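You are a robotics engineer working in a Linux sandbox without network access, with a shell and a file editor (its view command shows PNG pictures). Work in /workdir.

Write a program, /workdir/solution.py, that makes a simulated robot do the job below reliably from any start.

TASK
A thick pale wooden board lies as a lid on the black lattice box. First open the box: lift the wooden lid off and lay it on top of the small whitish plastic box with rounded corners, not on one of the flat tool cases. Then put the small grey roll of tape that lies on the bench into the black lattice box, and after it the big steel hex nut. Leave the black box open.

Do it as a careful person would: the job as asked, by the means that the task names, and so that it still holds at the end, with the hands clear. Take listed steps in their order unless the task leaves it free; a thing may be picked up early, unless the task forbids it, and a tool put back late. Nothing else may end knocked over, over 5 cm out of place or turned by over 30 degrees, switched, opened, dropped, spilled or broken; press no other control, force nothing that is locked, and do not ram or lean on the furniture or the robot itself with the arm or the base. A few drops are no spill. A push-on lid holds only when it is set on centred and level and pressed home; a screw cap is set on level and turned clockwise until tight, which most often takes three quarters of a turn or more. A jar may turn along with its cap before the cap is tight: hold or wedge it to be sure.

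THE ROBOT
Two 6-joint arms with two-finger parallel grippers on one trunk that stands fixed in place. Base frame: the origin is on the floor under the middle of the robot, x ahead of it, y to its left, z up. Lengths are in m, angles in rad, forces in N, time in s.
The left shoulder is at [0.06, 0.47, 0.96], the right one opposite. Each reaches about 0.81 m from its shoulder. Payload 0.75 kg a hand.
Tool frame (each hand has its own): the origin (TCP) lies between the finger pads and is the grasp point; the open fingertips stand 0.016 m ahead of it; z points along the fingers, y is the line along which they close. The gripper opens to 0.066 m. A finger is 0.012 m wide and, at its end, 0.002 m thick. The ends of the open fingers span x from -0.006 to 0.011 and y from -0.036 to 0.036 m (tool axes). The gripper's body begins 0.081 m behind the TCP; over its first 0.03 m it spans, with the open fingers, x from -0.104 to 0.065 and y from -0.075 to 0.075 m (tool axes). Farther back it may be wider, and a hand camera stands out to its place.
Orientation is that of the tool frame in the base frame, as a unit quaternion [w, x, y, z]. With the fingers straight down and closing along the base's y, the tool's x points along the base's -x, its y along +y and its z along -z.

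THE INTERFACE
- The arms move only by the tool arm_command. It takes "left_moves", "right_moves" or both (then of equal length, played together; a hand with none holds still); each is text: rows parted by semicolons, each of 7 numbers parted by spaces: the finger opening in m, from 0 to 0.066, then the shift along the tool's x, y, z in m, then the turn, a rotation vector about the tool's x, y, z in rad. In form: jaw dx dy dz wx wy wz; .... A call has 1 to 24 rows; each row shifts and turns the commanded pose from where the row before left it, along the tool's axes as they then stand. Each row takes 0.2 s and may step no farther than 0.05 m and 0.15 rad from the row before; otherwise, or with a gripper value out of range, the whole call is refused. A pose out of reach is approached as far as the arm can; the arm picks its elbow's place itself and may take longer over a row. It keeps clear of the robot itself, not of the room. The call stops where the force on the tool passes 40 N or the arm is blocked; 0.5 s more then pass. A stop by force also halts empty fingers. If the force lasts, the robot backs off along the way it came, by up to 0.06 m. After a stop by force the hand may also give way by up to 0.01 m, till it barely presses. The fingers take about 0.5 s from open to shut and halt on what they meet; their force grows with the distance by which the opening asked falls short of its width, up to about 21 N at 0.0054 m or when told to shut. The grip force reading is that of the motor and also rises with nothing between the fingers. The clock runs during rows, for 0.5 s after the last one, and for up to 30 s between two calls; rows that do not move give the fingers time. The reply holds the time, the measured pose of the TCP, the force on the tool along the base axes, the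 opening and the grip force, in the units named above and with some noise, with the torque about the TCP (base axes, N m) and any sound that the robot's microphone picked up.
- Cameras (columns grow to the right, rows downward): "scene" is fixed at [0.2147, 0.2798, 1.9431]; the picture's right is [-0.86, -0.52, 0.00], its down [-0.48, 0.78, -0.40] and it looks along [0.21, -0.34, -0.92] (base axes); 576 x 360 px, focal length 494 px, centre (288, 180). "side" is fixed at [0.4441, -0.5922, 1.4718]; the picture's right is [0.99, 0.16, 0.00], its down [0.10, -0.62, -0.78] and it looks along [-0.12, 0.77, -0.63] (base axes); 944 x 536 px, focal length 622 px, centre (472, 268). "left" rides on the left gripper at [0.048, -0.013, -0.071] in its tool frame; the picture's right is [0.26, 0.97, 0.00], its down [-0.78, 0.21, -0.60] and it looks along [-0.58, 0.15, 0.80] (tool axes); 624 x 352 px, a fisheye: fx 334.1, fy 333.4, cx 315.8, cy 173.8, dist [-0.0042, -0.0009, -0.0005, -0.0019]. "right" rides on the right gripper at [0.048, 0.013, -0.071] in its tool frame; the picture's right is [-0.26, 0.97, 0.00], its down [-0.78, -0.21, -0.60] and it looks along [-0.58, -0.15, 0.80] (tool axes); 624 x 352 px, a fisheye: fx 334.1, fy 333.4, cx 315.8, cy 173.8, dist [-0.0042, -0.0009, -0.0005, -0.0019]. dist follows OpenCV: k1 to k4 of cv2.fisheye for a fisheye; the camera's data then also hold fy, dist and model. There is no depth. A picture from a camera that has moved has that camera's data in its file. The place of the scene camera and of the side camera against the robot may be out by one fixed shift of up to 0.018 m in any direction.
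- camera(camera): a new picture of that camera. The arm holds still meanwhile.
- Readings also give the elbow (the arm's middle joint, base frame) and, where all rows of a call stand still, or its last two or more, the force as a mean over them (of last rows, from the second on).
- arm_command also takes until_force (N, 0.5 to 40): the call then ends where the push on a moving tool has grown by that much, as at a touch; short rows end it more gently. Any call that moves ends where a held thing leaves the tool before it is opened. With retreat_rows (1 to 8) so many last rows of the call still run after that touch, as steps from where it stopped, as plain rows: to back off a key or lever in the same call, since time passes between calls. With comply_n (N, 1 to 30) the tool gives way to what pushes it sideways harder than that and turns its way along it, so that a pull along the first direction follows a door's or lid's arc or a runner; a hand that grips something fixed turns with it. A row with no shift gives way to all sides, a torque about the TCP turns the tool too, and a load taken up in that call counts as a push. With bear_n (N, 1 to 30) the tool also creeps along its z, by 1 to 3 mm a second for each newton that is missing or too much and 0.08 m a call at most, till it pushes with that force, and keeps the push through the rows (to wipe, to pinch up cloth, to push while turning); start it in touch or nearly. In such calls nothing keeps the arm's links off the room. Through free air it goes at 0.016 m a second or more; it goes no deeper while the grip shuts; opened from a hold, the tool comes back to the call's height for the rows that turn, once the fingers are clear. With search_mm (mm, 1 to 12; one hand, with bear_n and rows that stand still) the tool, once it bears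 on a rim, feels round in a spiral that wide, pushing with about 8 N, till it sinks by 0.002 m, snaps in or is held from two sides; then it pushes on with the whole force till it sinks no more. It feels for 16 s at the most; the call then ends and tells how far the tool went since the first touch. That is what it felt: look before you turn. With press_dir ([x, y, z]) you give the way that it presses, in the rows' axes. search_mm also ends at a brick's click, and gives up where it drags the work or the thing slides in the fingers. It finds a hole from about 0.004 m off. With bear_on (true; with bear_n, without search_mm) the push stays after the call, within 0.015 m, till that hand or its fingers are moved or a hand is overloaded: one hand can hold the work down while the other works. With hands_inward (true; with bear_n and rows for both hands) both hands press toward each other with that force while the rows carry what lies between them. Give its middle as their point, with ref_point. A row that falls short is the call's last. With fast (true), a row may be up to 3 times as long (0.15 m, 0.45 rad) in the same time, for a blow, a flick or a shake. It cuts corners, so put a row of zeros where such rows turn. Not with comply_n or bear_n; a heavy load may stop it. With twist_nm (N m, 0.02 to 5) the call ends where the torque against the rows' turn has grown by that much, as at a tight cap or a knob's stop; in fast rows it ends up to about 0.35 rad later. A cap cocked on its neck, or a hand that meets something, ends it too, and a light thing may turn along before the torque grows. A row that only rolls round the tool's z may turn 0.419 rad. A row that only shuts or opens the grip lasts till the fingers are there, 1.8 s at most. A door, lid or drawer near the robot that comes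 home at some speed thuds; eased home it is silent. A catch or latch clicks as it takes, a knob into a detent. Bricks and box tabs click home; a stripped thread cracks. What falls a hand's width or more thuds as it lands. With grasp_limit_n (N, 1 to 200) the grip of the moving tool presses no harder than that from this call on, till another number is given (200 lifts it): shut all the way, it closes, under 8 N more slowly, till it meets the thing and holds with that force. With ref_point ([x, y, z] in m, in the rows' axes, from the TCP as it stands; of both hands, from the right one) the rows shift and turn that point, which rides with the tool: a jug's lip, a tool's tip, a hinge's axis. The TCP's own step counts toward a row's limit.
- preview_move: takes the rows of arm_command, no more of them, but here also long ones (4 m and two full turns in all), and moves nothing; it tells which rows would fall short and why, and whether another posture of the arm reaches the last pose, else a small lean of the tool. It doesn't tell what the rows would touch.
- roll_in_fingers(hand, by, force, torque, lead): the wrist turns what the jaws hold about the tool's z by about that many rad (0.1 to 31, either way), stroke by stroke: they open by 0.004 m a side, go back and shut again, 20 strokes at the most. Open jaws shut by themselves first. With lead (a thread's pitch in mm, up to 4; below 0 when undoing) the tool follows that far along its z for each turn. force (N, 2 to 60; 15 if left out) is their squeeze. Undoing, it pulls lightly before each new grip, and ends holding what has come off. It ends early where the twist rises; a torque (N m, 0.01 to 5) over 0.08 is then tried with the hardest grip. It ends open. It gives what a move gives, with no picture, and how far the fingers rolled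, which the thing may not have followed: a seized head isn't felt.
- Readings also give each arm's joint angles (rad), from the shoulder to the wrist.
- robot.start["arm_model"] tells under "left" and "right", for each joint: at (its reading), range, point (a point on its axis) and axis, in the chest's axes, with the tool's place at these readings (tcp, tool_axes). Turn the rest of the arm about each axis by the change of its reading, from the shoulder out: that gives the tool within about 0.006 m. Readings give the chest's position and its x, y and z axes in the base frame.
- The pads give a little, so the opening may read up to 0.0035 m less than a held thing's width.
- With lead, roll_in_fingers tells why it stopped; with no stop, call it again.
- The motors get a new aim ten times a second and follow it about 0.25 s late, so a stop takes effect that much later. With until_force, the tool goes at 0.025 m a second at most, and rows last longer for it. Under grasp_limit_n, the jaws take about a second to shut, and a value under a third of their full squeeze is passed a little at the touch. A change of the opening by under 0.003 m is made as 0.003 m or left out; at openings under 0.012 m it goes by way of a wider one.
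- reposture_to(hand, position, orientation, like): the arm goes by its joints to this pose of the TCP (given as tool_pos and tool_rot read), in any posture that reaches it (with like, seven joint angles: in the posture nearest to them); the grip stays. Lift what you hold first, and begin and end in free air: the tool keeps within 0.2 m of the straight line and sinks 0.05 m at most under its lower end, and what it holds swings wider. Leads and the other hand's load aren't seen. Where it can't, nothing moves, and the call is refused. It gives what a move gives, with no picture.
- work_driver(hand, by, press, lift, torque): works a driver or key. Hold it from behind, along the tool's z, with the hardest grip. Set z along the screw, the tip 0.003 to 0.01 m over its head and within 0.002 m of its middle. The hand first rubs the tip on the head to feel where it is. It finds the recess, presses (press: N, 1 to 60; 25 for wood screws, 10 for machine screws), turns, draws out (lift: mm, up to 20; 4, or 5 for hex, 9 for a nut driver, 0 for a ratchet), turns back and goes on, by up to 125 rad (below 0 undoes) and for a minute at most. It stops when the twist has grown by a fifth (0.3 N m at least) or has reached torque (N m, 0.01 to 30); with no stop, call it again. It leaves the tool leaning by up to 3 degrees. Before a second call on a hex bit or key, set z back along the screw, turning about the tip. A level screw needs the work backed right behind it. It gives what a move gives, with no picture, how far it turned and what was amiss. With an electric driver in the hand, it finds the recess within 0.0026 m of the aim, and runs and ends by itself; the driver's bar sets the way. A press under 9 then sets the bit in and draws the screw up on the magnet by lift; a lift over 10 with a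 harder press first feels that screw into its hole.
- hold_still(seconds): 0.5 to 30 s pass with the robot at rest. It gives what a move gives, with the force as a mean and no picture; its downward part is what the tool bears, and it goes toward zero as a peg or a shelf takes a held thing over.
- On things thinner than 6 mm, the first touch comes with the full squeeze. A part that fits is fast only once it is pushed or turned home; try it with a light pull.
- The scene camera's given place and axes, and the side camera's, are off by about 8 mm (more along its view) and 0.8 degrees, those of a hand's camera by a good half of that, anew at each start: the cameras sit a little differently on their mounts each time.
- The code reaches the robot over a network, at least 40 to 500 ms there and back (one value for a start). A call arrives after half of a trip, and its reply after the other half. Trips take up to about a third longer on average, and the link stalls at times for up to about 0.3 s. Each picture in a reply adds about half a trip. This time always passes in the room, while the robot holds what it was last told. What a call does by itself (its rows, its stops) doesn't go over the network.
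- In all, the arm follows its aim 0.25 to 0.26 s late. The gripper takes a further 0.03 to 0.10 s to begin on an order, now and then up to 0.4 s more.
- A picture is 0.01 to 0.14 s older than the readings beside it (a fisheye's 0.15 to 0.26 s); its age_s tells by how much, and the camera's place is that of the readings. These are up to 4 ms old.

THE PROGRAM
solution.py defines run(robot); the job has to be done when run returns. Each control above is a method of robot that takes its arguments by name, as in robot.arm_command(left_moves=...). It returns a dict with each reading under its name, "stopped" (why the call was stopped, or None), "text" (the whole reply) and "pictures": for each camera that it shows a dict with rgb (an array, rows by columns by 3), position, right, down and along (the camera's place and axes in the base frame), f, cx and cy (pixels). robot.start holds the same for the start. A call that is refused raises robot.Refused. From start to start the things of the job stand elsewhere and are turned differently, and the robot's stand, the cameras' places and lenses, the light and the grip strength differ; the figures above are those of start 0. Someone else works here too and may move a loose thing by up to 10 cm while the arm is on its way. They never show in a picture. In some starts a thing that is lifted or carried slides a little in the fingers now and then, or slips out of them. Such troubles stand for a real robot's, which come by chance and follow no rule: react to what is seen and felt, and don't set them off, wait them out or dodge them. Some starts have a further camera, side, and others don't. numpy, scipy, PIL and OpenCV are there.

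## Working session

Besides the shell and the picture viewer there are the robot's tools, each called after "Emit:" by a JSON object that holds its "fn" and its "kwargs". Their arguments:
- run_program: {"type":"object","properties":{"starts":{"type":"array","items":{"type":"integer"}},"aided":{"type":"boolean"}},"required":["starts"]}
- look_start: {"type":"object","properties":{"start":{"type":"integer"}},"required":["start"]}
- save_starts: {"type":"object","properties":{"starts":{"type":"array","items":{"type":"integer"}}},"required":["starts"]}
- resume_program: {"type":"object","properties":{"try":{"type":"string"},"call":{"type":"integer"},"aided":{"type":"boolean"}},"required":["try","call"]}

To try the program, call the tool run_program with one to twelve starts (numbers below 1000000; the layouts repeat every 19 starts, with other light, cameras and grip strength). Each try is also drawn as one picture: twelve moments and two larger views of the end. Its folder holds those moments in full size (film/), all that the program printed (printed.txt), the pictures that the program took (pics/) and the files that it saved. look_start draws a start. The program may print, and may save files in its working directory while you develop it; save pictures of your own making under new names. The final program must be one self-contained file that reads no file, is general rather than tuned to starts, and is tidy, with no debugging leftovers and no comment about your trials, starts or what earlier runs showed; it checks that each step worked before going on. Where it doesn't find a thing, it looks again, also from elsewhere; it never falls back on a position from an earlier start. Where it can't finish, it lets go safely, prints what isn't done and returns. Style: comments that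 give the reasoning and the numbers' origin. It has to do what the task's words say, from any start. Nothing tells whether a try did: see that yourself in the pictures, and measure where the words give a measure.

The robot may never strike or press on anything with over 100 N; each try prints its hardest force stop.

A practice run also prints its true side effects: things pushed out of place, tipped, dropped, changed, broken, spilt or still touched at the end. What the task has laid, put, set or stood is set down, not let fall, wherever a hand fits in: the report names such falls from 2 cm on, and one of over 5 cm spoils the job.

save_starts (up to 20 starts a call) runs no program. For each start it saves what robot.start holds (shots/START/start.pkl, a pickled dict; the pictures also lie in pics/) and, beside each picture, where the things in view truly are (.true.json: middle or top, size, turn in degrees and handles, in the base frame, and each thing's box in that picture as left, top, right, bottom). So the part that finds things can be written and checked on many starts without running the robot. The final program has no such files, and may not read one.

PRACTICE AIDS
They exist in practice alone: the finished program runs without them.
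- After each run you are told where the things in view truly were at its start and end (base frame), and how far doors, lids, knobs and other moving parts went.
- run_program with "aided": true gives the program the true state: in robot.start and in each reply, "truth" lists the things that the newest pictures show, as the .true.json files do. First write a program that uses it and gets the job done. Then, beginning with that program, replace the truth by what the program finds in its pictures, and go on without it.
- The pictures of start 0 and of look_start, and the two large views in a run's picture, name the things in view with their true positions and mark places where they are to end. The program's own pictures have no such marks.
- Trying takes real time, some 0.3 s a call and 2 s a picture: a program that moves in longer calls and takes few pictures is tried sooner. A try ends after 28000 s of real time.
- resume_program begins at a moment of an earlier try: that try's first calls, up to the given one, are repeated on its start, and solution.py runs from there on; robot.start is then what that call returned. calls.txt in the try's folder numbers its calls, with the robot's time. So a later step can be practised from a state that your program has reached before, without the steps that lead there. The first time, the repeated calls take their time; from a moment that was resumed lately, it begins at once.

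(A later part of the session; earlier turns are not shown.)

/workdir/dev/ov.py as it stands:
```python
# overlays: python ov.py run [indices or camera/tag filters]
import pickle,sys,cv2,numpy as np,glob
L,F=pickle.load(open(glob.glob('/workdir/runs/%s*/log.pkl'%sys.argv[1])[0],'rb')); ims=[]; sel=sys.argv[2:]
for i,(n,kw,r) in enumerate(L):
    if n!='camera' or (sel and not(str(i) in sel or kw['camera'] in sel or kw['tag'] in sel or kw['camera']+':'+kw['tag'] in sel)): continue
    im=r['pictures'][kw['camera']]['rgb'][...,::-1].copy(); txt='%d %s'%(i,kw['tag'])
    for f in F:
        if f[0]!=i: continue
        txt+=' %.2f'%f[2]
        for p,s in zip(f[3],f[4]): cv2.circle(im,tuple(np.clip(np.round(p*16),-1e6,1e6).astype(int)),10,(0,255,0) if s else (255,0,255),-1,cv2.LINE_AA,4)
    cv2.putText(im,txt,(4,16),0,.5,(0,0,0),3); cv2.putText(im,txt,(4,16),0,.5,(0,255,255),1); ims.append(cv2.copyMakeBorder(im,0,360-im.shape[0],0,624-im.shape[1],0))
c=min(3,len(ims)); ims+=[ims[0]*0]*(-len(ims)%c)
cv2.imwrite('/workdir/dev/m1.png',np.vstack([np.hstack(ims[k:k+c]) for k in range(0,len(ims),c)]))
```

Emit:
{"fn": "run_program", "kwargs": {"starts": [9,11,1,6,7,12,13,14,17,18], "aided": true}}

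```text
start 9: the program ran to its end; ended at 545 s after 201 calls; force stops 0; side effects: none; picture: runs/030_start9/film.png
truly, at the start (base frame, m): shelf board middle [0.52, 0.18, 0.92], turned 90.0 degrees; screw assortment box middle [0.5, 0.009, 0.855], turned 83.0 degrees; tape roll middle [0.39, 0.05, 0.827], turned 0.0 degrees; plastic basket middle [0.52, 0.18, 0.855], turned 0.0 degrees; hex nut middle [0.306, 0.077, 0.816], turned 28.0 degrees; bundled rag middle [0.359, -0.03, 0.827], turned 0.0 degrees; screwdriver middle [0.334, -0.161, 0.821], turned 80.0 degrees; pump guide sheet middle [0.351, 0.264, 0.81], its own corners [[0.296, 0.17, 0.81], [0.416, 0.177, 0.81], [0.405, 0.357, 0.81], [0.285, 0.35, 0.811]], 100% lying open; hex bolt middle [0.348, 0.392, 0.817], turned 30.0 degrees; work glove middle [0.549, 0.328, 0.824], turned 92.0 degrees; cardboard box middle [0.435, -0.4, 0.91], turned 2.0 degrees; work glove middle [0.427, 0.533, 0.852], turned 100.0 degrees; work glove middle [0.408, 0.528, 0.824], turned 70.0 degrees
truly, at the end (base frame, m): shelf board middle [0.474, 0.008, 0.92], turned 93.0 degrees; screw assortment box middle [0.501, 0.009, 0.855], turned 83.0 degrees; tape roll middle [0.575, 0.144, 0.831], turned -5.0 degrees; plastic basket middle [0.519, 0.179, 0.855], turned 0.0 degrees; hex nut middle [0.505, 0.179, 0.82], turned 112.0 degrees; cardboard box middle [0.435, -0.4, 0.91], turned 2.0 degrees; work glove middle [0.427, 0.533, 0.852], turned 100.0 degrees; work glove middle [0.408, 0.528, 0.824], turned 70.0 degrees; shopping bag middle [0.51, -0.655, 0.974]; hex bolt middle [0.348, 0.392, 0.817], turned 30.0 degrees; bundled rain hat middle [0.502, 0.762, 0.856], turned 20.0 degrees
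truly, parts that move: plumbing cupboard door turns from 0 (shut) to 110 (open) degrees: 0 at the start, 0 to 0 on the way, 0 at the end
Done: the lid lies on the white box, the tape and the nut in the black box.

start 11: the program ran to its end; ended at 255 s after 115 calls; force stops 0; side effects: none; picture: runs/030_start11/film.png
truly, at the start (base frame, m): shelf board middle [0.52, 0.18, 0.92], turned 90.0 degrees; screw assortment box middle [0.494, -0.009, 0.855], turned -84.0 degrees; tape roll middle [0.39, 0.05, 0.827], turned 0.0 degrees; plastic basket middle [0.52, 0.18, 0.855], turned 0.0 degrees; hex nut middle [0.318, 0.06, 0.816], turned -70.0 degrees; bundled rag middle [0.359, -0.03, 0.827], turned 0.0 degrees; screwdriver middle [0.334, -0.161, 0.821], turned 80.0 degrees; pump guide sheet middle [0.351, 0.264, 0.81], its own corners [[0.296, 0.17, 0.81], [0.416, 0.177, 0.81], [0.405, 0.357, 0.81], [0.285, 0.35, 0.811]], 100% lying open; hex bolt middle [0.348, 0.392, 0.817], turned 30.0 degrees; work glove middle [0.549, 0.328, 0.824], turned 92.0 degrees; work glove middle [0.427, 0.533, 0.852], turned 100.0 degrees; work glove middle [0.408, 0.528, 0.824], turned 70.0 degrees; cardboard box middle [0.435, -0.4, 0.91], turned 2.0 degrees
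truly, at the end (base frame, m): shelf board middle [0.477, -0.01, 0.92], turned 82.0 degrees; screw assortment box middle [0.493, -0.009, 0.855], turned -85.0 degrees; tape roll middle [0.483, 0.187, 0.831], turned -108.0 degrees; plastic basket middle [0.518, 0.18, 0.855], turned 0.0 degrees; hex nut middle [0.548, 0.18, 0.82], turned 90.0 degrees; cardboard box middle [0.435, -0.4, 0.91], turned 2.0 degrees; work glove middle [0.427, 0.533, 0.852], turned 100.0 degrees; work glove middle [0.408, 0.528, 0.824], turned 70.0 degrees; shopping bag middle [0.51, -0.655, 0.974]; hex bolt middle [0.348, 0.392, 0.817], turned 30.0 degrees; bundled rain hat middle [0.502, 0.762, 0.856], turned 20.0 degrees
truly, parts that move: plumbing cupboard door turns from 0 (shut) to 110 (open) degrees: 0 at the start, 0 to 0 on the way, 0 at the end
Done: the lid lies on the white box, the tape and the nut in the black box.

start 1: the program ran to its end; ended at 111 s after 59 calls; force stops 0; side effects: none; picture: runs/030_start1/film.png
truly, at the start (base frame, m): shelf board middle [0.496, 0.167, 0.92], turned 89.0 degrees; screw assortment box middle [0.408, -0.162, 0.855], turned -176.0 degrees; tape roll middle [0.34, 0.05, 0.827], turned 0.0 degrees; plastic basket middle [0.496, 0.167, 0.855], turned -1.0 degrees; hex nut middle [0.269, 0.086, 0.816], turned 119.0 degrees; screwdriver middle [0.284, -0.161, 0.821], turned 80.0 degrees; bundled rag middle [0.309, -0.03, 0.827], turned 0.0 degrees; pump guide sheet middle [0.301, 0.264, 0.81], its own corners [[0.246, 0.17, 0.81], [0.366, 0.177, 0.81], [0.355, 0.357, 0.81], [0.235, 0.35, 0.811]], 100% lying open; cardboard box middle [0.385, -0.4, 0.91], turned 2.0 degrees; hex bolt middle [0.298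, 0.392, 0.817], turned 30.0 degrees; work glove middle [0.499, 0.328, 0.824], turned 92.0 degrees; heater guide sheet middle [0.67, -0.12, 0.97], its own corners [[0.769, -0.212, 0.97], [0.781, -0.043, 0.97], [0.571, -0.028, 0.97], [0.559, -0.197, 0.97]], 100% lying open; work glove middle [0.377, 0.533, 0.852], turned 100.0 degrees; cardboard box middle [0.67, -0.12, 0.89], turned 0.0 degrees
truly, at the end (base frame, m): shelf board middle [0.395, -0.146, 0.92], turned 0.0 degrees; screw assortment box middle [0.408, -0.162, 0.855], turned -176.0 degrees; tape roll middle [0.34, 0.05, 0.827], turned 0.0 degrees; plastic basket middle [0.495, 0.167, 0.855], turned -1.0 degrees; hex nut middle [0.269, 0.086, 0.816], turned 119.0 degrees; cardboard box middle [0.385, -0.4, 0.91], turned 2.0 degrees; work glove middle [0.377, 0.533, 0.852], turned 100.0 degrees; shopping bag middle [0.46, -0.655, 0.974]; work glove middle [0.358, 0.528, 0.824], turned 70.0 degrees; hex bolt middle [0.298, 0.392, 0.817], turned 30.0 degrees; bundled rain hat middle [0.452, 0.762, 0.856], turned 20.0 degrees; box middle [0.34, -0.835, 0.852], turned 6.0 degrees; pump guide sheet middle [0.301, 0.264, 0.81], its own corners [[0.246, 0.17, 0.81], [0.366, 0.177, 0.81], [0.355, 0.357, 0.81], [0.235, 0.35, 0.811]], 100% lying open
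Not done: it found no way there; nothing moved

start 6: the program ran to its end; ended at 233 s after 106 calls; force stops 0; side effects: none; picture: runs/030_start6/film.png
truly, at the start (base frame, m): shelf board middle [0.536, 0.118, 0.92], turned 2.0 degrees; screw assortment box middle [0.502, -0.117, 0.855], turned -92.0 degrees; tape roll middle [0.39, 0.05, 0.827], turned 0.0 degrees; plastic basket middle [0.536, 0.118, 0.855], turned -88.0 degrees; hex nut middle [0.311, 0.128, 0.816], turned 68.0 degrees; screwdriver middle [0.334, -0.161, 0.821], turned 80.0 degrees; bundled rag middle [0.359, -0.03, 0.827], turned 0.0 degrees; pump guide sheet middle [0.351, 0.264, 0.81], its own corners [[0.296, 0.17, 0.81], [0.416, 0.177, 0.81], [0.405, 0.357, 0.81], [0.285, 0.35, 0.811]], 100% lying open; hex bolt middle [0.348, 0.392, 0.817], turned 30.0 degrees; cardboard box middle [0.435, -0.4, 0.91], turned 2.0 degrees; work glove middle [0.549, 0.328, 0.824], turned 92.0 degrees; work glove middle [0.427, 0.533, 0.852], turned 100.0 degrees
truly, at the end (base frame, m): shelf board middle [0.478, -0.113, 0.92], turned 22.0 degrees; screw assortment box middle [0.501, -0.117, 0.855], turned -92.0 degrees; tape roll middle [0.515, 0.165, 0.831], turned 175.0 degrees; plastic basket middle [0.536, 0.119, 0.855], turned -89.0 degrees; hex nut middle [0.54, 0.086, 0.82], turned 30.0 degrees; work glove middle [0.427, 0.533, 0.852], turned 100.0 degrees; cardboard box middle [0.435, -0.4, 0.91], turned 2.0 degrees; work glove middle [0.408, 0.528, 0.824], turned 70.0 degrees; shopping bag middle [0.51, -0.655, 0.974]; hex bolt middle [0.348, 0.392, 0.817], turned 30.0 degrees; bundled rain hat middle [0.502, 0.762, 0.856], turned 20.0 degrees
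truly, parts that move: plumbing cupboard door turns from 0 (shut) to 110 (open) degrees: 0 at the start, 0 to 0 on the way, 0 at the end
Done: the lid lies on the white box, the tape and the nut in the black box.

start 7: the program ran to its end; ended at 243 s after 115 calls; force stops 0; side effects: none; picture: runs/030_start7/film.png
truly, at the start (base frame, m): shelf board middle [0.52, 0.18, 0.92], turned 90.0 degrees; screw assortment box middle [0.506, -0.143, 0.855], turned -96.0 degrees; tape roll middle [0.39, 0.05, 0.827], turned 0.0 degrees; plastic basket middle [0.52, 0.18, 0.855], turned 0.0 degrees; hex nut middle [0.366, 0.124, 0.816], turned -173.0 degrees; bundled rag middle [0.359, -0.03, 0.827], turned 0.0 degrees; screwdriver middle [0.334, -0.161, 0.821], turned 80.0 degrees; pump guide sheet middle [0.351, 0.264, 0.81], its own corners [[0.296, 0.17, 0.81], [0.416, 0.177, 0.81], [0.405, 0.357, 0.81], [0.285, 0.35, 0.811]], 100% lying open; hex bolt middle [0.348, 0.392, 0.817], turned 30.0 degrees; cardboard box middle [0.435, -0.4, 0.91], turned 2.0 degrees; work glove middle [0.549, 0.328, 0.824], turned 92.0 degrees; work glove middle [0.427, 0.533, 0.852], turned 100.0 degrees
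truly, at the end (base frame, m): shelf board middle [0.489, -0.143, 0.92], turned 95.0 degrees; screw assortment box middle [0.506, -0.143, 0.855], turned -96.0 degrees; tape roll middle [0.568, 0.171, 0.831], turned -84.0 degrees; plastic basket middle [0.518, 0.18, 0.855], turned 0.0 degrees; hex nut middle [0.491, 0.152, 0.82], turned -115.0 degrees; cardboard box middle [0.435, -0.4, 0.91], turned 2.0 degrees; work glove middle [0.427, 0.533, 0.852], turned 100.0 degrees; work glove middle [0.408, 0.528, 0.824], turned 70.0 degrees; shopping bag middle [0.51, -0.655, 0.974]; hex bolt middle [0.348, 0.392, 0.817], turned 30.0 degrees; bundled rain hat middle [0.502, 0.762, 0.856], turned 20.0 degrees
Done: the lid lies on the white box, the tape and the nut in the black box.

start 12: the program ran to its end; ended at 230 s after 109 calls; force stops 0; side effects: none; picture: runs/030_start12/film.png
truly, at the start (base frame, m): shelf board middle [0.47, 0.18, 0.92], turned 90.0 degrees; screw assortment box middle [0.445, -0.032, 0.855], turned -92.0 degrees; tape roll middle [0.34, 0.05, 0.827], turned 0.0 degrees; plastic basket middle [0.47, 0.18, 0.855], turned 0.0 degrees; hex nut middle [0.323, 0.139, 0.816], turned -99.0 degrees; bundled rag middle [0.309, -0.03, 0.827], turned 0.0 degrees; screwdriver middle [0.284, -0.161, 0.821], turned 80.0 degrees; pump guide sheet middle [0.301, 0.264, 0.81], its own corners [[0.246, 0.17, 0.81], [0.366, 0.177, 0.81], [0.355, 0.357, 0.81], [0.235, 0.35, 0.811]], 100% lying open; hex bolt middle [0.298, 0.392, 0.817], turned 30.0 degrees; heater guide sheet middle [0.67, -0.12, 0.97], its own corners [[0.769, -0.212, 0.97], [0.781, -0.043, 0.97], [0.571, -0.028, 0.97], [0.559, -0.197, 0.97]], 100% lying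 open; work glove middle [0.499, 0.328, 0.824], turned 92.0 degrees; cardboard box middle [0.385, -0.4, 0.91], turned 2.0 degrees; cardboard box middle [0.67, -0.12, 0.89], turned 0.0 degrees; work glove middle [0.377, 0.533, 0.852], turned 100.0 degrees
truly, at the end (base frame, m): shelf board middle [0.425, -0.032, 0.92], turned 98.0 degrees; screw assortment box middle [0.445, -0.032, 0.855], turned -92.0 degrees; tape roll middle [0.504, 0.194, 0.831], turned 20.0 degrees; plastic basket middle [0.468, 0.18, 0.855], turned 0.0 degrees; hex nut middle [0.451, 0.179, 0.82], turned -92.0 degrees; cardboard box middle [0.385, -0.4, 0.91], turned 2.0 degrees; work glove middle [0.377, 0.533, 0.852], turned 100.0 degrees; shopping bag middle [0.46, -0.655, 0.974]; work glove middle [0.358, 0.528, 0.824], turned 70.0 degrees; hex bolt middle [0.298, 0.392, 0.817], turned 30.0 degrees; bundled rain hat middle [0.452, 0.762, 0.856], turned 20.0 degrees; box middle [0.34, -0.835, 0.852], turned 6.0 degrees; pump guide sheet middle [0.301, 0.264, 0.81], its own corners [[0.246, 0.17, 0.81], [0.366, 0.177, 0.81], [0.355, 0.357, 0.81], [0.235, 0.35, 0.811]], 100% lying open
Done: the lid lies on the white box, the tape and the nut in the black box.

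start 13: the program ran to its end; ended at 253 s after 108 calls; force stops 0; side effects: none; picture: runs/030_start13/film.png
truly, at the start (base frame, m): shelf board middle [0.52, 0.18, 0.92], turned 90.0 degrees; screw assortment box middle [0.524, -0.092, 0.855], turned -87.0 degrees; tape roll middle [0.39, 0.05, 0.827], turned 0.0 degrees; plastic basket middle [0.52, 0.18, 0.855], turned 0.0 degrees; hex nut middle [0.31, 0.059, 0.816], turned -46.0 degrees; bundled rag middle [0.359, -0.03, 0.827], turned 0.0 degrees; screwdriver middle [0.334, -0.161, 0.821], turned 80.0 degrees; bundled rain hat middle [0.502, 0.762, 0.856], turned 20.0 degrees; work glove middle [0.427, 0.533, 0.852], turned 100.0 degrees; work glove middle [0.408, 0.528, 0.824], turned 70.0 degrees; parts list sheet middle [0.42, 1.02, 0.81], its own corners [[0.327, 0.885, 0.81], [0.527, 0.895, 0.81], [0.513, 1.155, 0.81], [0.313, 1.145, 0.81]], 100% lying open; cardboard box middle [0.435, -0.4, 0.91], turned 2.0 degrees; pump guide sheet middle [0.351, 0.264, 0.81], its own corners [[0.296, 0.17, 0.81], [0.416, 0.177, 0.81], [0.405, 0.357, 0.81], [0.285, 0.35, 0.811]], 100% lying open
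truly, at the end (base frame, m): shelf board middle [0.507, -0.093, 0.92], turned 98.0 degrees; screw assortment box middle [0.523, -0.092, 0.855], turned -87.0 degrees; tape roll middle [0.471, 0.171, 0.831], turned -69.0 degrees; plastic basket middle [0.52, 0.18, 0.855], turned 0.0 degrees; hex nut middle [0.546, 0.18, 0.82], turned -75.0 degrees; cardboard box middle [0.435, -0.4, 0.91], turned 2.0 degrees; work glove middle [0.427, 0.533, 0.852], turned 100.0 degrees; work glove middle [0.408, 0.528, 0.824], turned 70.0 degrees; shopping bag middle [0.51, -0.655, 0.974]; hex bolt middle [0.348, 0.392, 0.817], turned 30.0 degrees; bundled rain hat middle [0.502, 0.762, 0.856], turned 20.0 degrees
truly, parts that move: plumbing cupboard door turns from 0 (shut) to 110 (open) degrees: 0 at the start, 0 to 0 on the way, 0 at the end
Done: the lid lies on the white box, the tape and the nut in the black box.

start 14: the program ran to its end; ended at 243 s after 116 calls; force stops 0; side effects: none; picture: runs/030_start14/film.png
truly, at the start (base frame, m): shelf board middle [0.47, 0.18, 0.92], turned 90.0 degrees; screw assortment box middle [0.387, -0.143, 0.855], turned 90.0 degrees; tape roll middle [0.34, 0.05, 0.827], turned 0.0 degrees; plastic basket middle [0.47, 0.18, 0.855], turned 0.0 degrees; hex nut middle [0.261, 0.141, 0.816], turned 42.0 degrees; bundled rag middle [0.309, -0.03, 0.827], turned 0.0 degrees; screwdriver middle [0.284, -0.161, 0.821], turned 80.0 degrees; pump guide sheet middle [0.301, 0.264, 0.81], its own corners [[0.246, 0.17, 0.81], [0.366, 0.177, 0.81], [0.355, 0.357, 0.81], [0.235, 0.35, 0.811]], 100% lying open; work glove middle [0.499, 0.328, 0.824], turned 92.0 degrees; hex bolt middle [0.298, 0.392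, 0.817], turned 30.0 degrees; work glove middle [0.377, 0.533, 0.852], turned 100.0 degrees; work glove middle [0.358, 0.528, 0.824], turned 70.0 degrees; cardboard box middle [0.385, -0.4, 0.91], turned 2.0 degrees; heater guide sheet middle [0.67, -0.12, 0.97], its own corners [[0.769, -0.212, 0.97], [0.781, -0.043, 0.97], [0.571, -0.028, 0.97], [0.559, -0.197, 0.97]], 100% lying open; tap set case middle [0.782, 0.301, 0.95], turned 87.0 degrees; cardboard box middle [0.67, -0.12, 0.89], turned 0.0 degrees
truly, at the end (base frame, m): shelf board middle [0.363, -0.145, 0.92], turned 98.0 degrees; screw assortment box middle [0.387, -0.143, 0.855], turned 90.0 degrees; tape roll middle [0.414, 0.156, 0.831], turned -103.0 degrees; plastic basket middle [0.469, 0.18, 0.855], turned 0.0 degrees; hex nut middle [0.492, 0.199, 0.82], turned -122.0 degrees; cardboard box middle [0.385, -0.4, 0.91], turned 2.0 degrees; shopping bag middle [0.46, -0.655, 0.974]; work glove middle [0.377, 0.533, 0.852], turned 100.0 degrees; work glove middle [0.358, 0.528, 0.824], turned 70.0 degrees; hex bolt middle [0.298, 0.392, 0.817], turned 30.0 degrees; box middle [0.34, -0.835, 0.852], turned 6.0 degrees
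truly, parts that move: plumbing cupboard door turns from 0 (shut) to 110 (open) degrees: 0 at the start, 0 to 0 on the way, 0 at the end
Done: the lid lies on the white box, the tape and the nut in the black box.

start 17: the program ran to its end; ended at 246 s after 116 calls; force stops 0; side effects: none; picture: runs/030_start17/film.png
truly, at the start (base frame, m): shelf board middle [0.47, 0.18, 0.92], turned 90.0 degrees; screw assortment box middle [0.407, -0.174, 0.855], turned -17.0 degrees; tape roll middle [0.34, 0.05, 0.827], turned 0.0 degrees; plastic basket middle [0.47, 0.18, 0.855], turned 0.0 degrees; hex nut middle [0.274, 0.139, 0.816], turned -49.0 degrees; bundled rag middle [0.309, -0.03, 0.827], turned 0.0 degrees; screwdriver middle [0.284, -0.161, 0.821], turned 80.0 degrees; pump guide sheet middle [0.301, 0.264, 0.81], its own corners [[0.246, 0.17, 0.81], [0.366, 0.177, 0.81], [0.355, 0.357, 0.81], [0.235, 0.35, 0.811]], 100% lying open; hex bolt middle [0.298, 0.392, 0.817], turned 30.0 degrees; work glove middle [0.499, 0.328, 0.824], turned 92.0 degrees; cardboard box middle [0.385, -0.4, 0.91], turned 2.0 degrees; heater guide sheet middle [0.67, -0.12, 0.97], its own corners [[0.769, -0.212, 0.97], [0.781, -0.043, 0.97], [0.571, -0.028, 0.97], [0.559, -0.197, 0.97]], 100% lying open; work glove middle [0.377, 0.533, 0.852], turned 100.0 degrees; work glove middle [0.358, 0.528, 0.824], turned 70.0 degrees; cardboard box middle [0.67, -0.12, 0.89], turned 0.0 degrees
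truly, at the end (base frame, m): shelf board middle [0.377, -0.164, 0.92], turned 100.0 degrees; screw assortment box middle [0.406, -0.175, 0.855], turned -17.0 degrees; tape roll middle [0.509, 0.195, 0.831], turned 67.0 degrees; plastic basket middle [0.468, 0.18, 0.855], turned 0.0 degrees; hex nut middle [0.447, 0.178, 0.82], turned 89.0 degrees; cardboard box middle [0.385, -0.4, 0.91], turned 2.0 degrees; work glove middle [0.377, 0.533, 0.852], turned 100.0 degrees; shopping bag middle [0.46, -0.655, 0.974]; work glove middle [0.358, 0.528, 0.824], turned 70.0 degrees; hex bolt middle [0.298, 0.392, 0.817], turned 30.0 degrees; box middle [0.34, -0.835, 0.852], turned 6.0 degrees
truly, parts that move: plumbing cupboard door turns from 0 (shut) to 110 (open) degrees: 0 at the start, 0 to 0 on the way, 0 at the end
Done: the lid lies on the white box, the tape and the nut in the black box.

start 18: the program ran to its end; ended at 231 s after 109 calls; force stops 0; side effects: none; picture: runs/030_start18/film.png
truly, at the start (base frame, m): shelf board middle [0.47, 0.13, 0.92], turned 90.0 degrees; screw assortment box middle [0.435, -0.149, 0.855], turned 82.0 degrees; tape roll middle [0.34, 0.0, 0.827], turned 0.0 degrees; plastic basket middle [0.47, 0.13, 0.855], turned 0.0 degrees; hex nut middle [0.279, 0.094, 0.816], turned -120.0 degrees; pump guide sheet middle [0.301, 0.214, 0.81], its own corners [[0.246, 0.12, 0.81], [0.366, 0.127, 0.81], [0.355, 0.307, 0.81], [0.235, 0.3, 0.811]], 100% lying open; bundled rag middle [0.309, -0.08, 0.827], turned 0.0 degrees; screwdriver middle [0.284, -0.211, 0.821], turned 80.0 degrees; hex bolt middle [0.298, 0.342, 0.817], turned 30.0 degrees; work glove middle [0.499, 0.278, 0.824], turned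 92.0 degrees; work glove middle [0.377, 0.483, 0.852], turned 100.0 degrees; work glove middle [0.358, 0.478, 0.824], turned 70.0 degrees; cardboard box middle [0.385, -0.45, 0.91], turned 2.0 degrees; heater guide sheet middle [0.67, -0.17, 0.97], its own corners [[0.769, -0.262, 0.97], [0.781, -0.093, 0.97], [0.571, -0.078, 0.97], [0.559, -0.247, 0.97]], 100% lying open
truly, at the end (base frame, m): shelf board middle [0.413, -0.147, 0.92], turned 98.0 degrees; screw assortment box middle [0.435, -0.149, 0.855], turned 82.0 degrees; tape roll middle [0.521, 0.149, 0.831], turned 61.0 degrees; plastic basket middle [0.469, 0.13, 0.855], turned 0.0 degrees; hex nut middle [0.437, 0.117, 0.82], turned -47.0 degrees; cardboard box middle [0.385, -0.45, 0.91], turned 2.0 degrees; work glove middle [0.377, 0.483, 0.852], turned 100.0 degrees; work glove middle [0.358, 0.478, 0.824], turned 70.0 degrees; shopping bag middle [0.46, -0.705, 0.974]; bundled rain hat middle [0.452, 0.712, 0.856], turned 20.0 degrees; hex bolt middle [0.298, 0.342, 0.817], turned 30.0 degrees
truly, parts that move: plumbing cupboard door turns from 0 (shut) to 110 (open) degrees: 0 at the start, 0 to 0 on the way, 0 at the end
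Done: the lid lies on the white box, the tape and the nut in the black box.
```

```bash
cd /workdir; tail -22 runs/030_start1/log.txt | cut -c1-200; tail -5 runs/030_start1/calls.txt | cut -c1-400; sed -n '/scene stow/,$p' runs/030_start9/log.txt | cut -c1-180 | grep -v "look_into" | head -190
```

```text
      fit [ 0  0 -1] board [ 393 -134  975] yaw 0 tilt 3 score 0.85 share 0.88 true err [3 0 4] yaw 0
      locate(next 0.44) white box [ 410 -164  855] yaw 4 tilt 0 score 0.48 share 0.24 true err [ 2 -2  0] yaw 0
  88.2 carry_lid l [371 -93 992] err [ 0  0 -2] rot 0.5 F [ -8  13 -12] jaw 0.04 q2 1.68
  89.8 carry_lid l [371 -96 960] err [ 0  0 -2] rot 0.4 F [-5 12  0] jaw 0.04 q2 1.68
  [44] scene watch_lid board [ 398 -147  953]/0/4
      fit [ 0  0 -1] board [ 400 -147  956] yaw 0 tilt 4 score 0.86 share 0.88 true err [2 0 3] yaw 0
      locate(next 0.42) white box [ 312 -189  859] yaw 91 tilt 0 score 0.44 share 0.59 true err [-96 -27   4] yaw 87
  92.3 lay_lid   l [370 -96 935] err [-1 -2 15] rot 2.4 F [-8 13  3] jaw 0.04 q2 1.67
  93.7 lay_lid   l [370 -96 924] err [-1 -1  4] rot 0.7 F [-4  7  6] jaw 0.041 q2 1.67
  94.8 lay_lid   l [370 -96 924] err [-1 -1  4] rot 0.5 F [-4  6 -5] jaw 0.041 q2 1.67
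  96.2 grip 0.05 [370 -96 924] opening 0.05 force 0.1
  97.7 grip 0.066 [370 -96 924] opening 0.066 force 0.1
  98.6 lay_lid   l [368 -95 920] err [-2 -2 -2] rot 0.4 F [  9 -13  -7] jaw 0.066 q2 1.68
  99.6 lay_lid   l [366 -90 919] err [-2 -2 -5] rot 0.8 F [  9 -15  -8] jaw 0.066 q2 1.70
 100.8 lay_lid   l [363 -83 924] err [-2 -1 -5] rot 0.8 F [  8 -16  -9] jaw 0.066 q2 1.74
 102.2 lay_lid   l [356 -68 927] err [-3 -1 -4] rot 0.7 F [ 10 -15  -8] jaw 0.066 q2 1.82
 104.2 lay_lid   l [339 -27 935] err [-2 -1 -1] rot 0.5 F [  8 -14  -9] jaw 0.066 q2 2.01
 106.8 open_box  l [ 341  -26 1099] err [-1  0 -1] rot 0.3 F [-1  1 -9] jaw 0.066 q2 1.87
Not done: it found no way there; nothing moved
 110.2 reposture err [ 0 -1 -1] q [ 0.45 -0.48  1.77  0.01  1.86 -0.  ] None
 111.2           l [ 239  561 1143] err [-1  1  3] rot 0.6 F [  0  -1 -10] jaw 0.066 q2 1.75
  [58] scene  board [ 395 -146  920]/0/0
54 104.2 s arm_command
55 106.8 s arm_command
56 110.2 s reposture_to
57 111.2 s arm_command
58 111.4 s camera
  [59] scene stow
      locate(next 0.43) black box [519 171 858] yaw -180 tilt 0 score 0.66 share 1.00 true err [ 1 -9  3] yaw 0
      locate(next 0.40) nut [315  72 817] yaw 46 tilt 0 score 0.46 share 1.00 true err [ 9 -5  1] yaw -12
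      locate(next 0.32) tape [395  45 829] yaw 0 tilt 0 score 0.50 share 0.63 true err [ 5 -5  2] yaw 0
 146.3 pick      l [ 356   67 1026] err [ 2 -1 -4] rot 0.5 F [-5 10 -2] jaw 0.0657 q2 1.30
 149.2 pick      l [352  69 938] err [-2  1  1] rot 0.2 F [ 1 -3  6] jaw 0.0657 q2 1.52
  [62] left pick
      locate(next 0.30) tape [395  55 820] yaw -0 tilt 0 score 0.64 share 0.94 true err [ 5  5 -7] yaw 0
 152.4 pick      l [381  79 875] err [2 1 0] rot 0.5 F [ 1 -4  6] jaw 0.0339 q2 1.58
  [64] left pick
      locate(next 0.00) tape [398  55 819] yaw -0 tilt 0 score 0.60 share 0.88 true err [ 8  5 -8] yaw 0
 156.1 pick      l [399  77 839] err [-1 -1  1] rot 0.4 F [-9 13  4] jaw 0.0339 q2 1.56
 158.2 grip 0 [400  75 840] opening 0.0108 force 33.1
 161.7 pick      l [358  78 923] err [ 1 -1 -5] rot 0.7 F [ -1   2 -10] jaw 0.0105 q2 1.57
 165.1 set_in    l [ 355   78 1009] err [-2 -1 -1] rot 0.3 F [  1   1 -11] jaw 0.0105 q2 1.39
 169.2 set_in    l [ 586  171 1009] err [ 2  3 -1] rot 0.7 F [-22  14  -8] jaw 0.0105 q2 1.02
 171.1 set_in    l [584 167 960] err [ 0  0 -1] rot 0.4 F [ 2 -1  4] jaw 0.0105 q2 1.05
  [71] left set_in board [474   8 920]/93/0 tape [578 147 952]/-4/82
      measure |n|0.6 [0 1] off [ 0.  -0.4 -0.   0.3  1.1 -2.3] step [3 3 1] as black box [516 168 855] yaw -180 tilt 1 score 0.82 share 0.19 true err [ -2 -12   0] yaw 0
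 175.2 set_in    l [583 169 881] err [-1  1  0] rot 0.5 F [ 5 -2  5] jaw 0.0105 q2 1.22
 177.6 set_in    l [584 168 853] err [0 0 0] rot 0.5 F [ 5 -2  6] jaw 0.0105 q2 1.23
 179.3 grip 0.034 [583 168 851] opening 0.0345 force 0.1
 181.8 set_in    l [583 167 904] err [-1 -1 -7] rot 0.4 F [-1  1 -9] jaw 0.0345 q2 1.17
      locate(next 0.31) tape [573 144 826] yaw -0 tilt 0 score 0.70 share 1.00 true err [-2  0 -5] yaw 0
 189.3 stow      l [ 460  209 1098] err [-1  0 -2] rot 0.3 F [ 1  1 -9] jaw 0.066 q2 0.99
 193.7 stow      l [ 236  557 1147] err [-4 -3  7] rot 1.3 F [ 1 -1 -9] jaw 0.066 q2 1.75
  [81] scene stow
      locate(next 0.45) black box [520 169 857] yaw -180 tilt 0 score 0.66 share 0.97 true err [  1 -10   2] yaw 0
      locate(next 0.39) nut [315  72 817] yaw 46 tilt 0 score 0.45 share 1.00 true err [ 9 -5  1] yaw -12
 205.2 pick      l [ 314   66 1013] err [  2  -3 -17] rot 1.7 F [-12  20  -9] jaw 0.066 q2 1.09
 208.2 pick      l [311  71 925] err [-2  2 -3] rot 0.6 F [ 2 -2  7] jaw 0.066 q2 1.40
 209.5 pick      l [312  70 925] err [-1  1 -4] rot 0.7 F [-11  17  -3] jaw 0.066 q2 1.38
 211.0 pick      l [312  69 929] err [ 0 -1  0] rot 0.7 F [-4  8 -7] jaw 0.066 q2 1.37
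  [87] left pick
      locate(next 0.27) nut [300  75 804] yaw -1 tilt 0 score 0.59 share 1.00 true err [ -6  -2 -12] yaw 1
 216.9 pick      l [296  67 858] err [1 1 2] rot 0.6 F [ 2 -2  6] jaw 0.0441 q2 1.46
  [89] left pick
      locate(next 0.00) nut [303  76 802] yaw -2 tilt 0 score 0.66 share 1.00 true err [ -3  -1 -14] yaw -0
 220.5 pick      l [299  68 830] err [-1 -3 16] rot 1.4 F [-4  1 31] jaw 0.0417 q2 1.52
 222.0 grip 0.044 [299  68 830] opening 0.0417 force 0.1
 225.3 pick      l [293  62 904] err [-2  0 -9] rot 1.2 F [ 0  2 -9] jaw 0.0441 q2 1.37
 228.4 stow      l [ 294   63 1100] err [-1  0  0] rot 0.5 F [ 1  1 -9] jaw 0.0441 q2 1.03
 236.1 stow      l [ 238  559 1142] err [-2 -1  2] rot 1.0 F [ -6  -4 -13] jaw 0.066 q2 1.76
  [96] scene stow
      locate(next 0.45) black box [519 169 857] yaw -180 tilt 0 score 0.66 share 0.98 true err [  0 -10   2] yaw 0
      locate(next 0.40) nut [315  72 817] yaw 46 tilt 0 score 0.45 share 1.00 true err [ 9 -5  1] yaw -12
 247.9 pick      l [ 313   68 1024] err [ 1 -1 -6] rot 0.7 F [-12  19  -8] jaw 0.066 q2 1.09
 250.8 pick      l [311  69 929] err [-2 -1  0] rot 0.6 F [ 1 -4  7] jaw 0.066 q2 1.39
  [100] left pick
      locate(next 0.27) nut [300  75 805] yaw -1 tilt 0 score 0.58 share 1.00 true err [ -6  -2 -11] yaw 1
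 256.4 pick      l [295  68 857] err [1 1 0] rot 0.3 F [ 3 -3  6] jaw 0.0441 q2 1.48
  [102] left pick
      locate(next 0.00) nut [303  76 802] yaw -1 tilt 0 score 0.66 share 1.00 true err [ -3  -1 -14] yaw 1
 260.0 pick      l [302  69 830] err [ 2 -2 16] rot 0.8 F [-4  0 31] jaw 0.0432 q2 1.51
 261.5 grip 0.044 [303  69 830] opening 0.0453 force 4.5
 265.0 pick      l [296  62 915] err [ 1 -1  2] rot 0.7 F [ -1   3 -10] jaw 0.0441 q2 1.38
 268.1 stow      l [ 294   64 1103] err [-1  1  3] rot 0.4 F [ -1   2 -10] jaw 0.0441 q2 1.03
 275.7 stow      l [ 241  560 1137] err [ 1  0 -3] rot 0.4 F [ -7  -4 -12] jaw 0.066 q2 1.77
  [109] scene stow
      locate(next 0.46) black box [519 169 860] yaw -180 tilt 0 score 0.66 share 0.98 true err [  0 -10   5] yaw 0
      locate(next 0.40) nut [315  72 817] yaw 46 tilt 0 score 0.45 share 1.00 true err [ 9 -5  1] yaw -12
 287.5 pick      l [ 313   70 1025] err [ 0  0 -5] rot 1.0 F [-12  19  -9] jaw 0.066 q2 1.10
 290.4 pick      l [314  69 933] err [ 1 -1  4] rot 0.5 F [ 2 -4  7] jaw 0.066 q2 1.37
 291.8 pick      l [313  69 928] err [0 0 0] rot 0.4 F [ 2 -3  6] jaw 0.066 q2 1.38
  [114] left pick
      locate(next 0.28) nut [299  75 804] yaw 0 tilt 0 score 0.58 share 1.00 true err [ -7  -2 -12] yaw 2
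 298.2 pick      l [297  74 856] err [ 2 -1  0] rot 0.3 F [ 3 -2  6] jaw 0.0441 q2 1.55
  [116] left pick
      locate(next 0.00) nut [298  80 804] yaw 58 tilt 0 score 0.71 share 1.00 true err [ -8   3 -12] yaw -0
 302.3 pick      l [291  77 831] err [-3 -3 15] rot 1.4 F [-2 -3 30] jaw 0.0453 q2 1.63
 303.8 grip 0.044 [291  77 831] opening 0.0453 force 3.9
 307.3 pick      l [293  80 918] err [-1  1  3] rot 0.6 F [ 1  1 -9] jaw 0.0441 q2 1.51
 310.4 stow      l [ 293   79 1101] err [-1 -1  1] rot 0.3 F [-12  19 -13] jaw 0.0441 q2 1.01
 320.2 stow      l [ 237  559 1139] err [-3 -1 -1] rot 1.0 F [ -8  -4 -12] jaw 0.066 q2 1.78
  [123] scene stow
      locate(next 0.45) black box [520 170 857] yaw -180 tilt 0 score 0.65 share 0.97 true err [ 1 -9  2] yaw 0
      locate(next 0.39) nut [315  72 817] yaw 46 tilt 0 score 0.45 share 1.00 true err [ 9 -5  1] yaw -12
 332.0 pick      l [ 309   66 1023] err [-4 -4 -7] rot 0.8 F [-11  21 -10] jaw 0.066 q2 1.10
 335.0 pick      l [314  71 929] err [2 1 0] rot 0.7 F [ 3 -2  6] jaw 0.066 q2 1.39
  [127] left pick
      locate(next 0.27) nut [300  75 804] yaw 57 tilt 0 score 0.58 share 1.00 true err [ -6  -2 -12] yaw -1
 346.9 pick      l [282  75 853] err [-1  0 -3] rot 0.3 F [  7 -16  -4] jaw 0.0441 q2 1.78
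 348.3 pick      l [283  75 854] err [ 0  0 -1] rot 0.2 F [  4 -16  -5] jaw 0.0441 q2 1.78
  [131] left pick
      locate(next 0.36) nut [317  82 807] yaw -2 tilt 0 score 0.49 share 1.00 true err [11  5 -9] yaw 0
 352.2 pick      l [311  77 832] err [-4 -4 11] rot 0.9 F [-16  16  19] jaw 0.0447 q2 1.77
 353.7 grip 0.044 [312  77 833] opening 0.0447 force 2.5
 357.3 pick      l [279  84 919] err [0 0 5] rot 0.8 F [  1   0 -11] jaw 0.0441 q2 1.75
 360.4 stow      l [ 280   83 1098] err [ 1 -1 -2] rot 0.2 F [ -7  18 -11] jaw 0.0441 q2 1.25
 365.6 stow      l [ 236  560 1143] err [-4  0  3] rot 0.4 F [ -7  -6 -11] jaw 0.066 q2 1.76
  [137] scene stow
      locate(next 0.45) black box [519 169 857] yaw -180 tilt 0 score 0.66 share 0.99 true err [  0 -10   2] yaw 0
      locate(next 0.39) nut [315  72 817] yaw 46 tilt 0 score 0.45 share 1.00 true err [ 9 -5  1] yaw -12
 377.5 pick      l [ 312   66 1023] err [ 0 -3 -7] rot 0.7 F [-9 16 -7] jaw 0.066 q2 1.09
 380.4 pick      l [309  68 928] err [-3 -1  0] rot 0.6 F [ 2 -4  6] jaw 0.066 q2 1.38
 381.8 pick      l [311  68 927] err [-2 -1 -1] rot 0.6 F [-7 11  0] jaw 0.066 q2 1.39
  [142] left pick
      locate(next 0.28) nut [300  75 805] yaw -0 tilt 0 score 0.59 share 1.00 true err [ -6  -2 -11] yaw 2
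 387.6 pick      l [295  65 857] err [ 0 -2  0] rot 0.2 F [ 2 -2  6] jaw 0.0441 q2 1.47
  [144] left pick
      locate(next 0.00) nut [303  75 802] yaw -2 tilt 0 score 0.67 share 1.00 true err [ -3  -2 -14] yaw 0
 391.2 pick      l [298  69 830] err [-2 -2 17] rot 0.5 F [-6  2 31] jaw 0.0414 q2 1.51
 392.7 grip 0.044 [298  69 830] opening 0.0414 force 0.1
 396.0 pick      l [294  62 913] err [-1  0  0] rot 0.4 F [ 0  2 -9] jaw 0.0441 q2 1.37
 399.1 stow      l [ 293   64 1102] err [-2  1  2] rot 0.4 F [ 4 -6 -3] jaw 0.0441 q2 1.03
 406.8 stow      l [ 240  561 1142] err [0 1 2] rot 0.4 F [ -7  -4 -11] jaw 0.066 q2 1.76
  [151] scene stow
      locate(next 0.46) black box [520 170 857] yaw -180 tilt 0 score 0.65 share 0.97 true err [ 1 -9  2] yaw 0
      locate(next 0.39) nut [315  72 817] yaw 46 tilt 0 score 0.45 share 1.00 true err [ 9 -5  1] yaw -12
 418.5 pick      l [ 312   69 1024] err [-1 -1 -6] rot 0.6 F [-11  19  -8] jaw 0.066 q2 1.11
 421.4 pick      l [313  69 931] err [1 0 2] rot 0.4 F [ 2 -3  7] jaw 0.066 q2 1.37
  [155] left pick
      locate(next 0.28) nut [299  74 803] yaw 56 tilt 0 score 0.59 share 1.00 true err [ -7  -3 -13] yaw -2
 433.3 pick      l [284  74 855] err [ 1 -1  1] rot 0.5 F [  8 -17  -4] jaw 0.0441 q2 1.77
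  [158] left pick
      locate(next 0.00) nut [293  78 813] yaw 30 tilt 0 score 0.36 share 1.00 true err [-13   1  -3] yaw -28
 436.3 pick      l [296  70 916] err [ 0 -1  1] rot 0.4 F [ 0 -2 -8] jaw 0.0441 q2 1.65
 439.5 stow      l [ 296   72 1099] err [ 0  0 -1] rot 0.5 F [ -7  18 -12] jaw 0.0441 q2 1.16
 444.4 stow      l [ 239  558 1143] err [-1 -2  3] rot 0.8 F [ -7  -5 -10] jaw 0.066 q2 1.76
  [162] scene stow
      locate(next 0.44) black box [519 169 857] yaw -180 tilt 0 score 0.66 share 0.98 true err [  0 -10   2] yaw 0
      locate(next 0.40) nut [315  72 817] yaw 46 tilt 0 score 0.45 share 1.00 true err [ 9 -5  1] yaw -12
      locate(next 0.35) nut [435  81 823] yaw 1 tilt 0 score 0.43 share 1.00 true err [129   4   7] yaw 3
      locate(next 0.31) nut [613  82 821] yaw 5 tilt 0 score 0.31 share 1.00 true err [307   5   5] yaw 7
      locate(next 0.31) nut [457  79 824] yaw -6 tilt 0 score 0.33 share 0.68 true err [151   2   8] yaw -4
 459.1 stow      l [ 509  207 1103] err [-2 -1  3] rot 0.5 F [ 6 -3 -2] jaw 0.066 q2 1.01
 463.6 stow      l [ 236  560 1146] err [-4  0  6] rot 1.0 F [9 3 6] jaw 0.066 q2 1.75
  [171] scene stow
      locate(next 0.39) nut [315  72 817] yaw 46 tilt 0 score 0.46 share 1.00 true err [ 9 -5  1] yaw -12
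 468.7 find      r [ 238 -251 1144] err [-2 -1  4] rot 1.9 F [ -5 -10  -9] jaw 0.066 q2 1.54
  [173] right find
      locate(next 0.38) nut [ 338 -103  817] yaw 11 tilt 0 score 0.41 share 1.00 true err [  32 -180    1] yaw 13
 473.8 find      r [ 201 -524 1140] err [ 1 -4  0] rot 1.9 F [-6  5 -9] jaw 0.066 q2 1.85
 478.4 find      l [ 239  194 1115] err [-1 -6 -5] rot 0.9 F [-7 12 -8] jaw 0.066 q2 1.48
  [176] left find
      locate(next 0.33) nut [303  78 820] yaw 6 tilt 0 score 0.58 share 1.00 true err [-3  1  4] yaw 8
 483.9 find      l [ 237  561 1141] err [-3  1  1] rot 0.4 F [-8 -6 -9] jaw 0.066 q2 1.76
 493.9 pick      l [ 300   71 1027] err [-2 -3 -3] rot 0.4 F [-11  19  -8] jaw 0.066 q2 1.16
 496.9 pick      l [303  74 927] err [ 1  0 -1] rot 0.2 F [ 2 -4  6] jaw 0.066 q2 1.43
  [181] left pick
      locate(next 0.00) nut [304  79 820] yaw -2 tilt 0 score 0.69 share 1.00 true err [-2  2  4] yaw 0
 502.5 pick      l [303  75 871] err [ 1 -1 -1] rot 0.6 F [ 3 -3  5] jaw 0.0441 q2 1.52
  [183] left pick
      locate(next 0.00) nut [304  80 821] yaw -1 tilt 0 score 0.64 share 1.00 true err [-2  3  5] yaw 1
 506.0 pick      l [302  77 834] err [0 0 1] rot 0.6 F [ 2 -4  6] jaw 0.0441 q2 1.58
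 507.7 grip 0 [302  77 832] opening 0.0255 force 32.8
 511.0 pick      l [303  78 922] err [  1   1 -10] rot 0.8 F [ 1  0 -9] jaw 0.0255 q2 1.44
 514.2 set_in    l [ 301   77 1009] err [-1  1 -1] rot 0.4 F [  0   2 -10] jaw 0.0255 q2 1.24
 519.0 set_in    l [ 508  171 1014] err [1 2 4] rot 0.9 F [-20  12  -7] jaw 0.0255 q2 1.00
 521.1 set_in    l [507 170 942] err [ 0  2 -2] rot 0.3 F [-3  2  2] jaw 0.0255 q2 1.01
  [190] left set_in nut [506 169 925]/113/4
      measure |n|2.2 [-6  9] off [-0.1  0.  -0.4 -0.2  1.9 -2.7] step [-3 -2 -2] as black box [519 180 858] yaw 179 tilt 1 score 0.77 share 0.46 true err [0 1 3] yaw -1
 525.0 set_in    l [506 177 867] err [3 0 3] rot 0.0 F [ 4 -2  5] jaw 0.0255 q2 1.21
 526.5 set_in    l [501 177 862] err [-1 -1 -2] rot 0.4 F [ 22 -14  -2] jaw 0.0255 q2 1.24
 529.0 set_in    l [504 179 836] err [1 1 0] rot 0.2 F [ 5 -2  6] jaw 0.0255 q2 1.26
 530.8 grip 0.044 [503 178 835] opening 0.0435 force 0.0
 533.3 set_in    l [504 178 894] err [1 1 0] rot 0.4 F [-2  1 -9] jaw 0.0435 q2 1.19
      locate(next 0.41) nut [495 179 829] yaw 23 tilt 0 score 0.70 share 1.00 true err [-10   0   9] yaw 1
 540.2 finish    l [ 463  209 1100] err [2 1 0] rot 0.5 F [ 3 -1 -8] jaw 0.0654 q2 1.02
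 544.5 finish    l [ 235  559 1147] err [-5 -1  7] rot 2.0 F [6 1 1] jaw 0.0654 q2 1.76
  [201] scene finish
      locate(next 0.53) board [477   6 924] yaw 93 tilt 0 score 0.80 share 1.00 true err [ 3 -2  4] yaw -0
      fit [0 0 3] board [477   5 923] yaw 93 tilt 0 score 0.82 share 1.00 true err [ 3 -3  3] yaw -0
      fit [-7  8 -6] board [495   5 824] yaw 93 tilt 0 score 0.47 share 1.00 true err [ 21  -3 -96] yaw -0
Done: the lid lies on the white box, the tape and the nut in the black box.
```

```bash
cd /workdir/dev; python ov.py 030_start9 62 64 87 89 116 131 158 181 183
```

```text
(no output)
```

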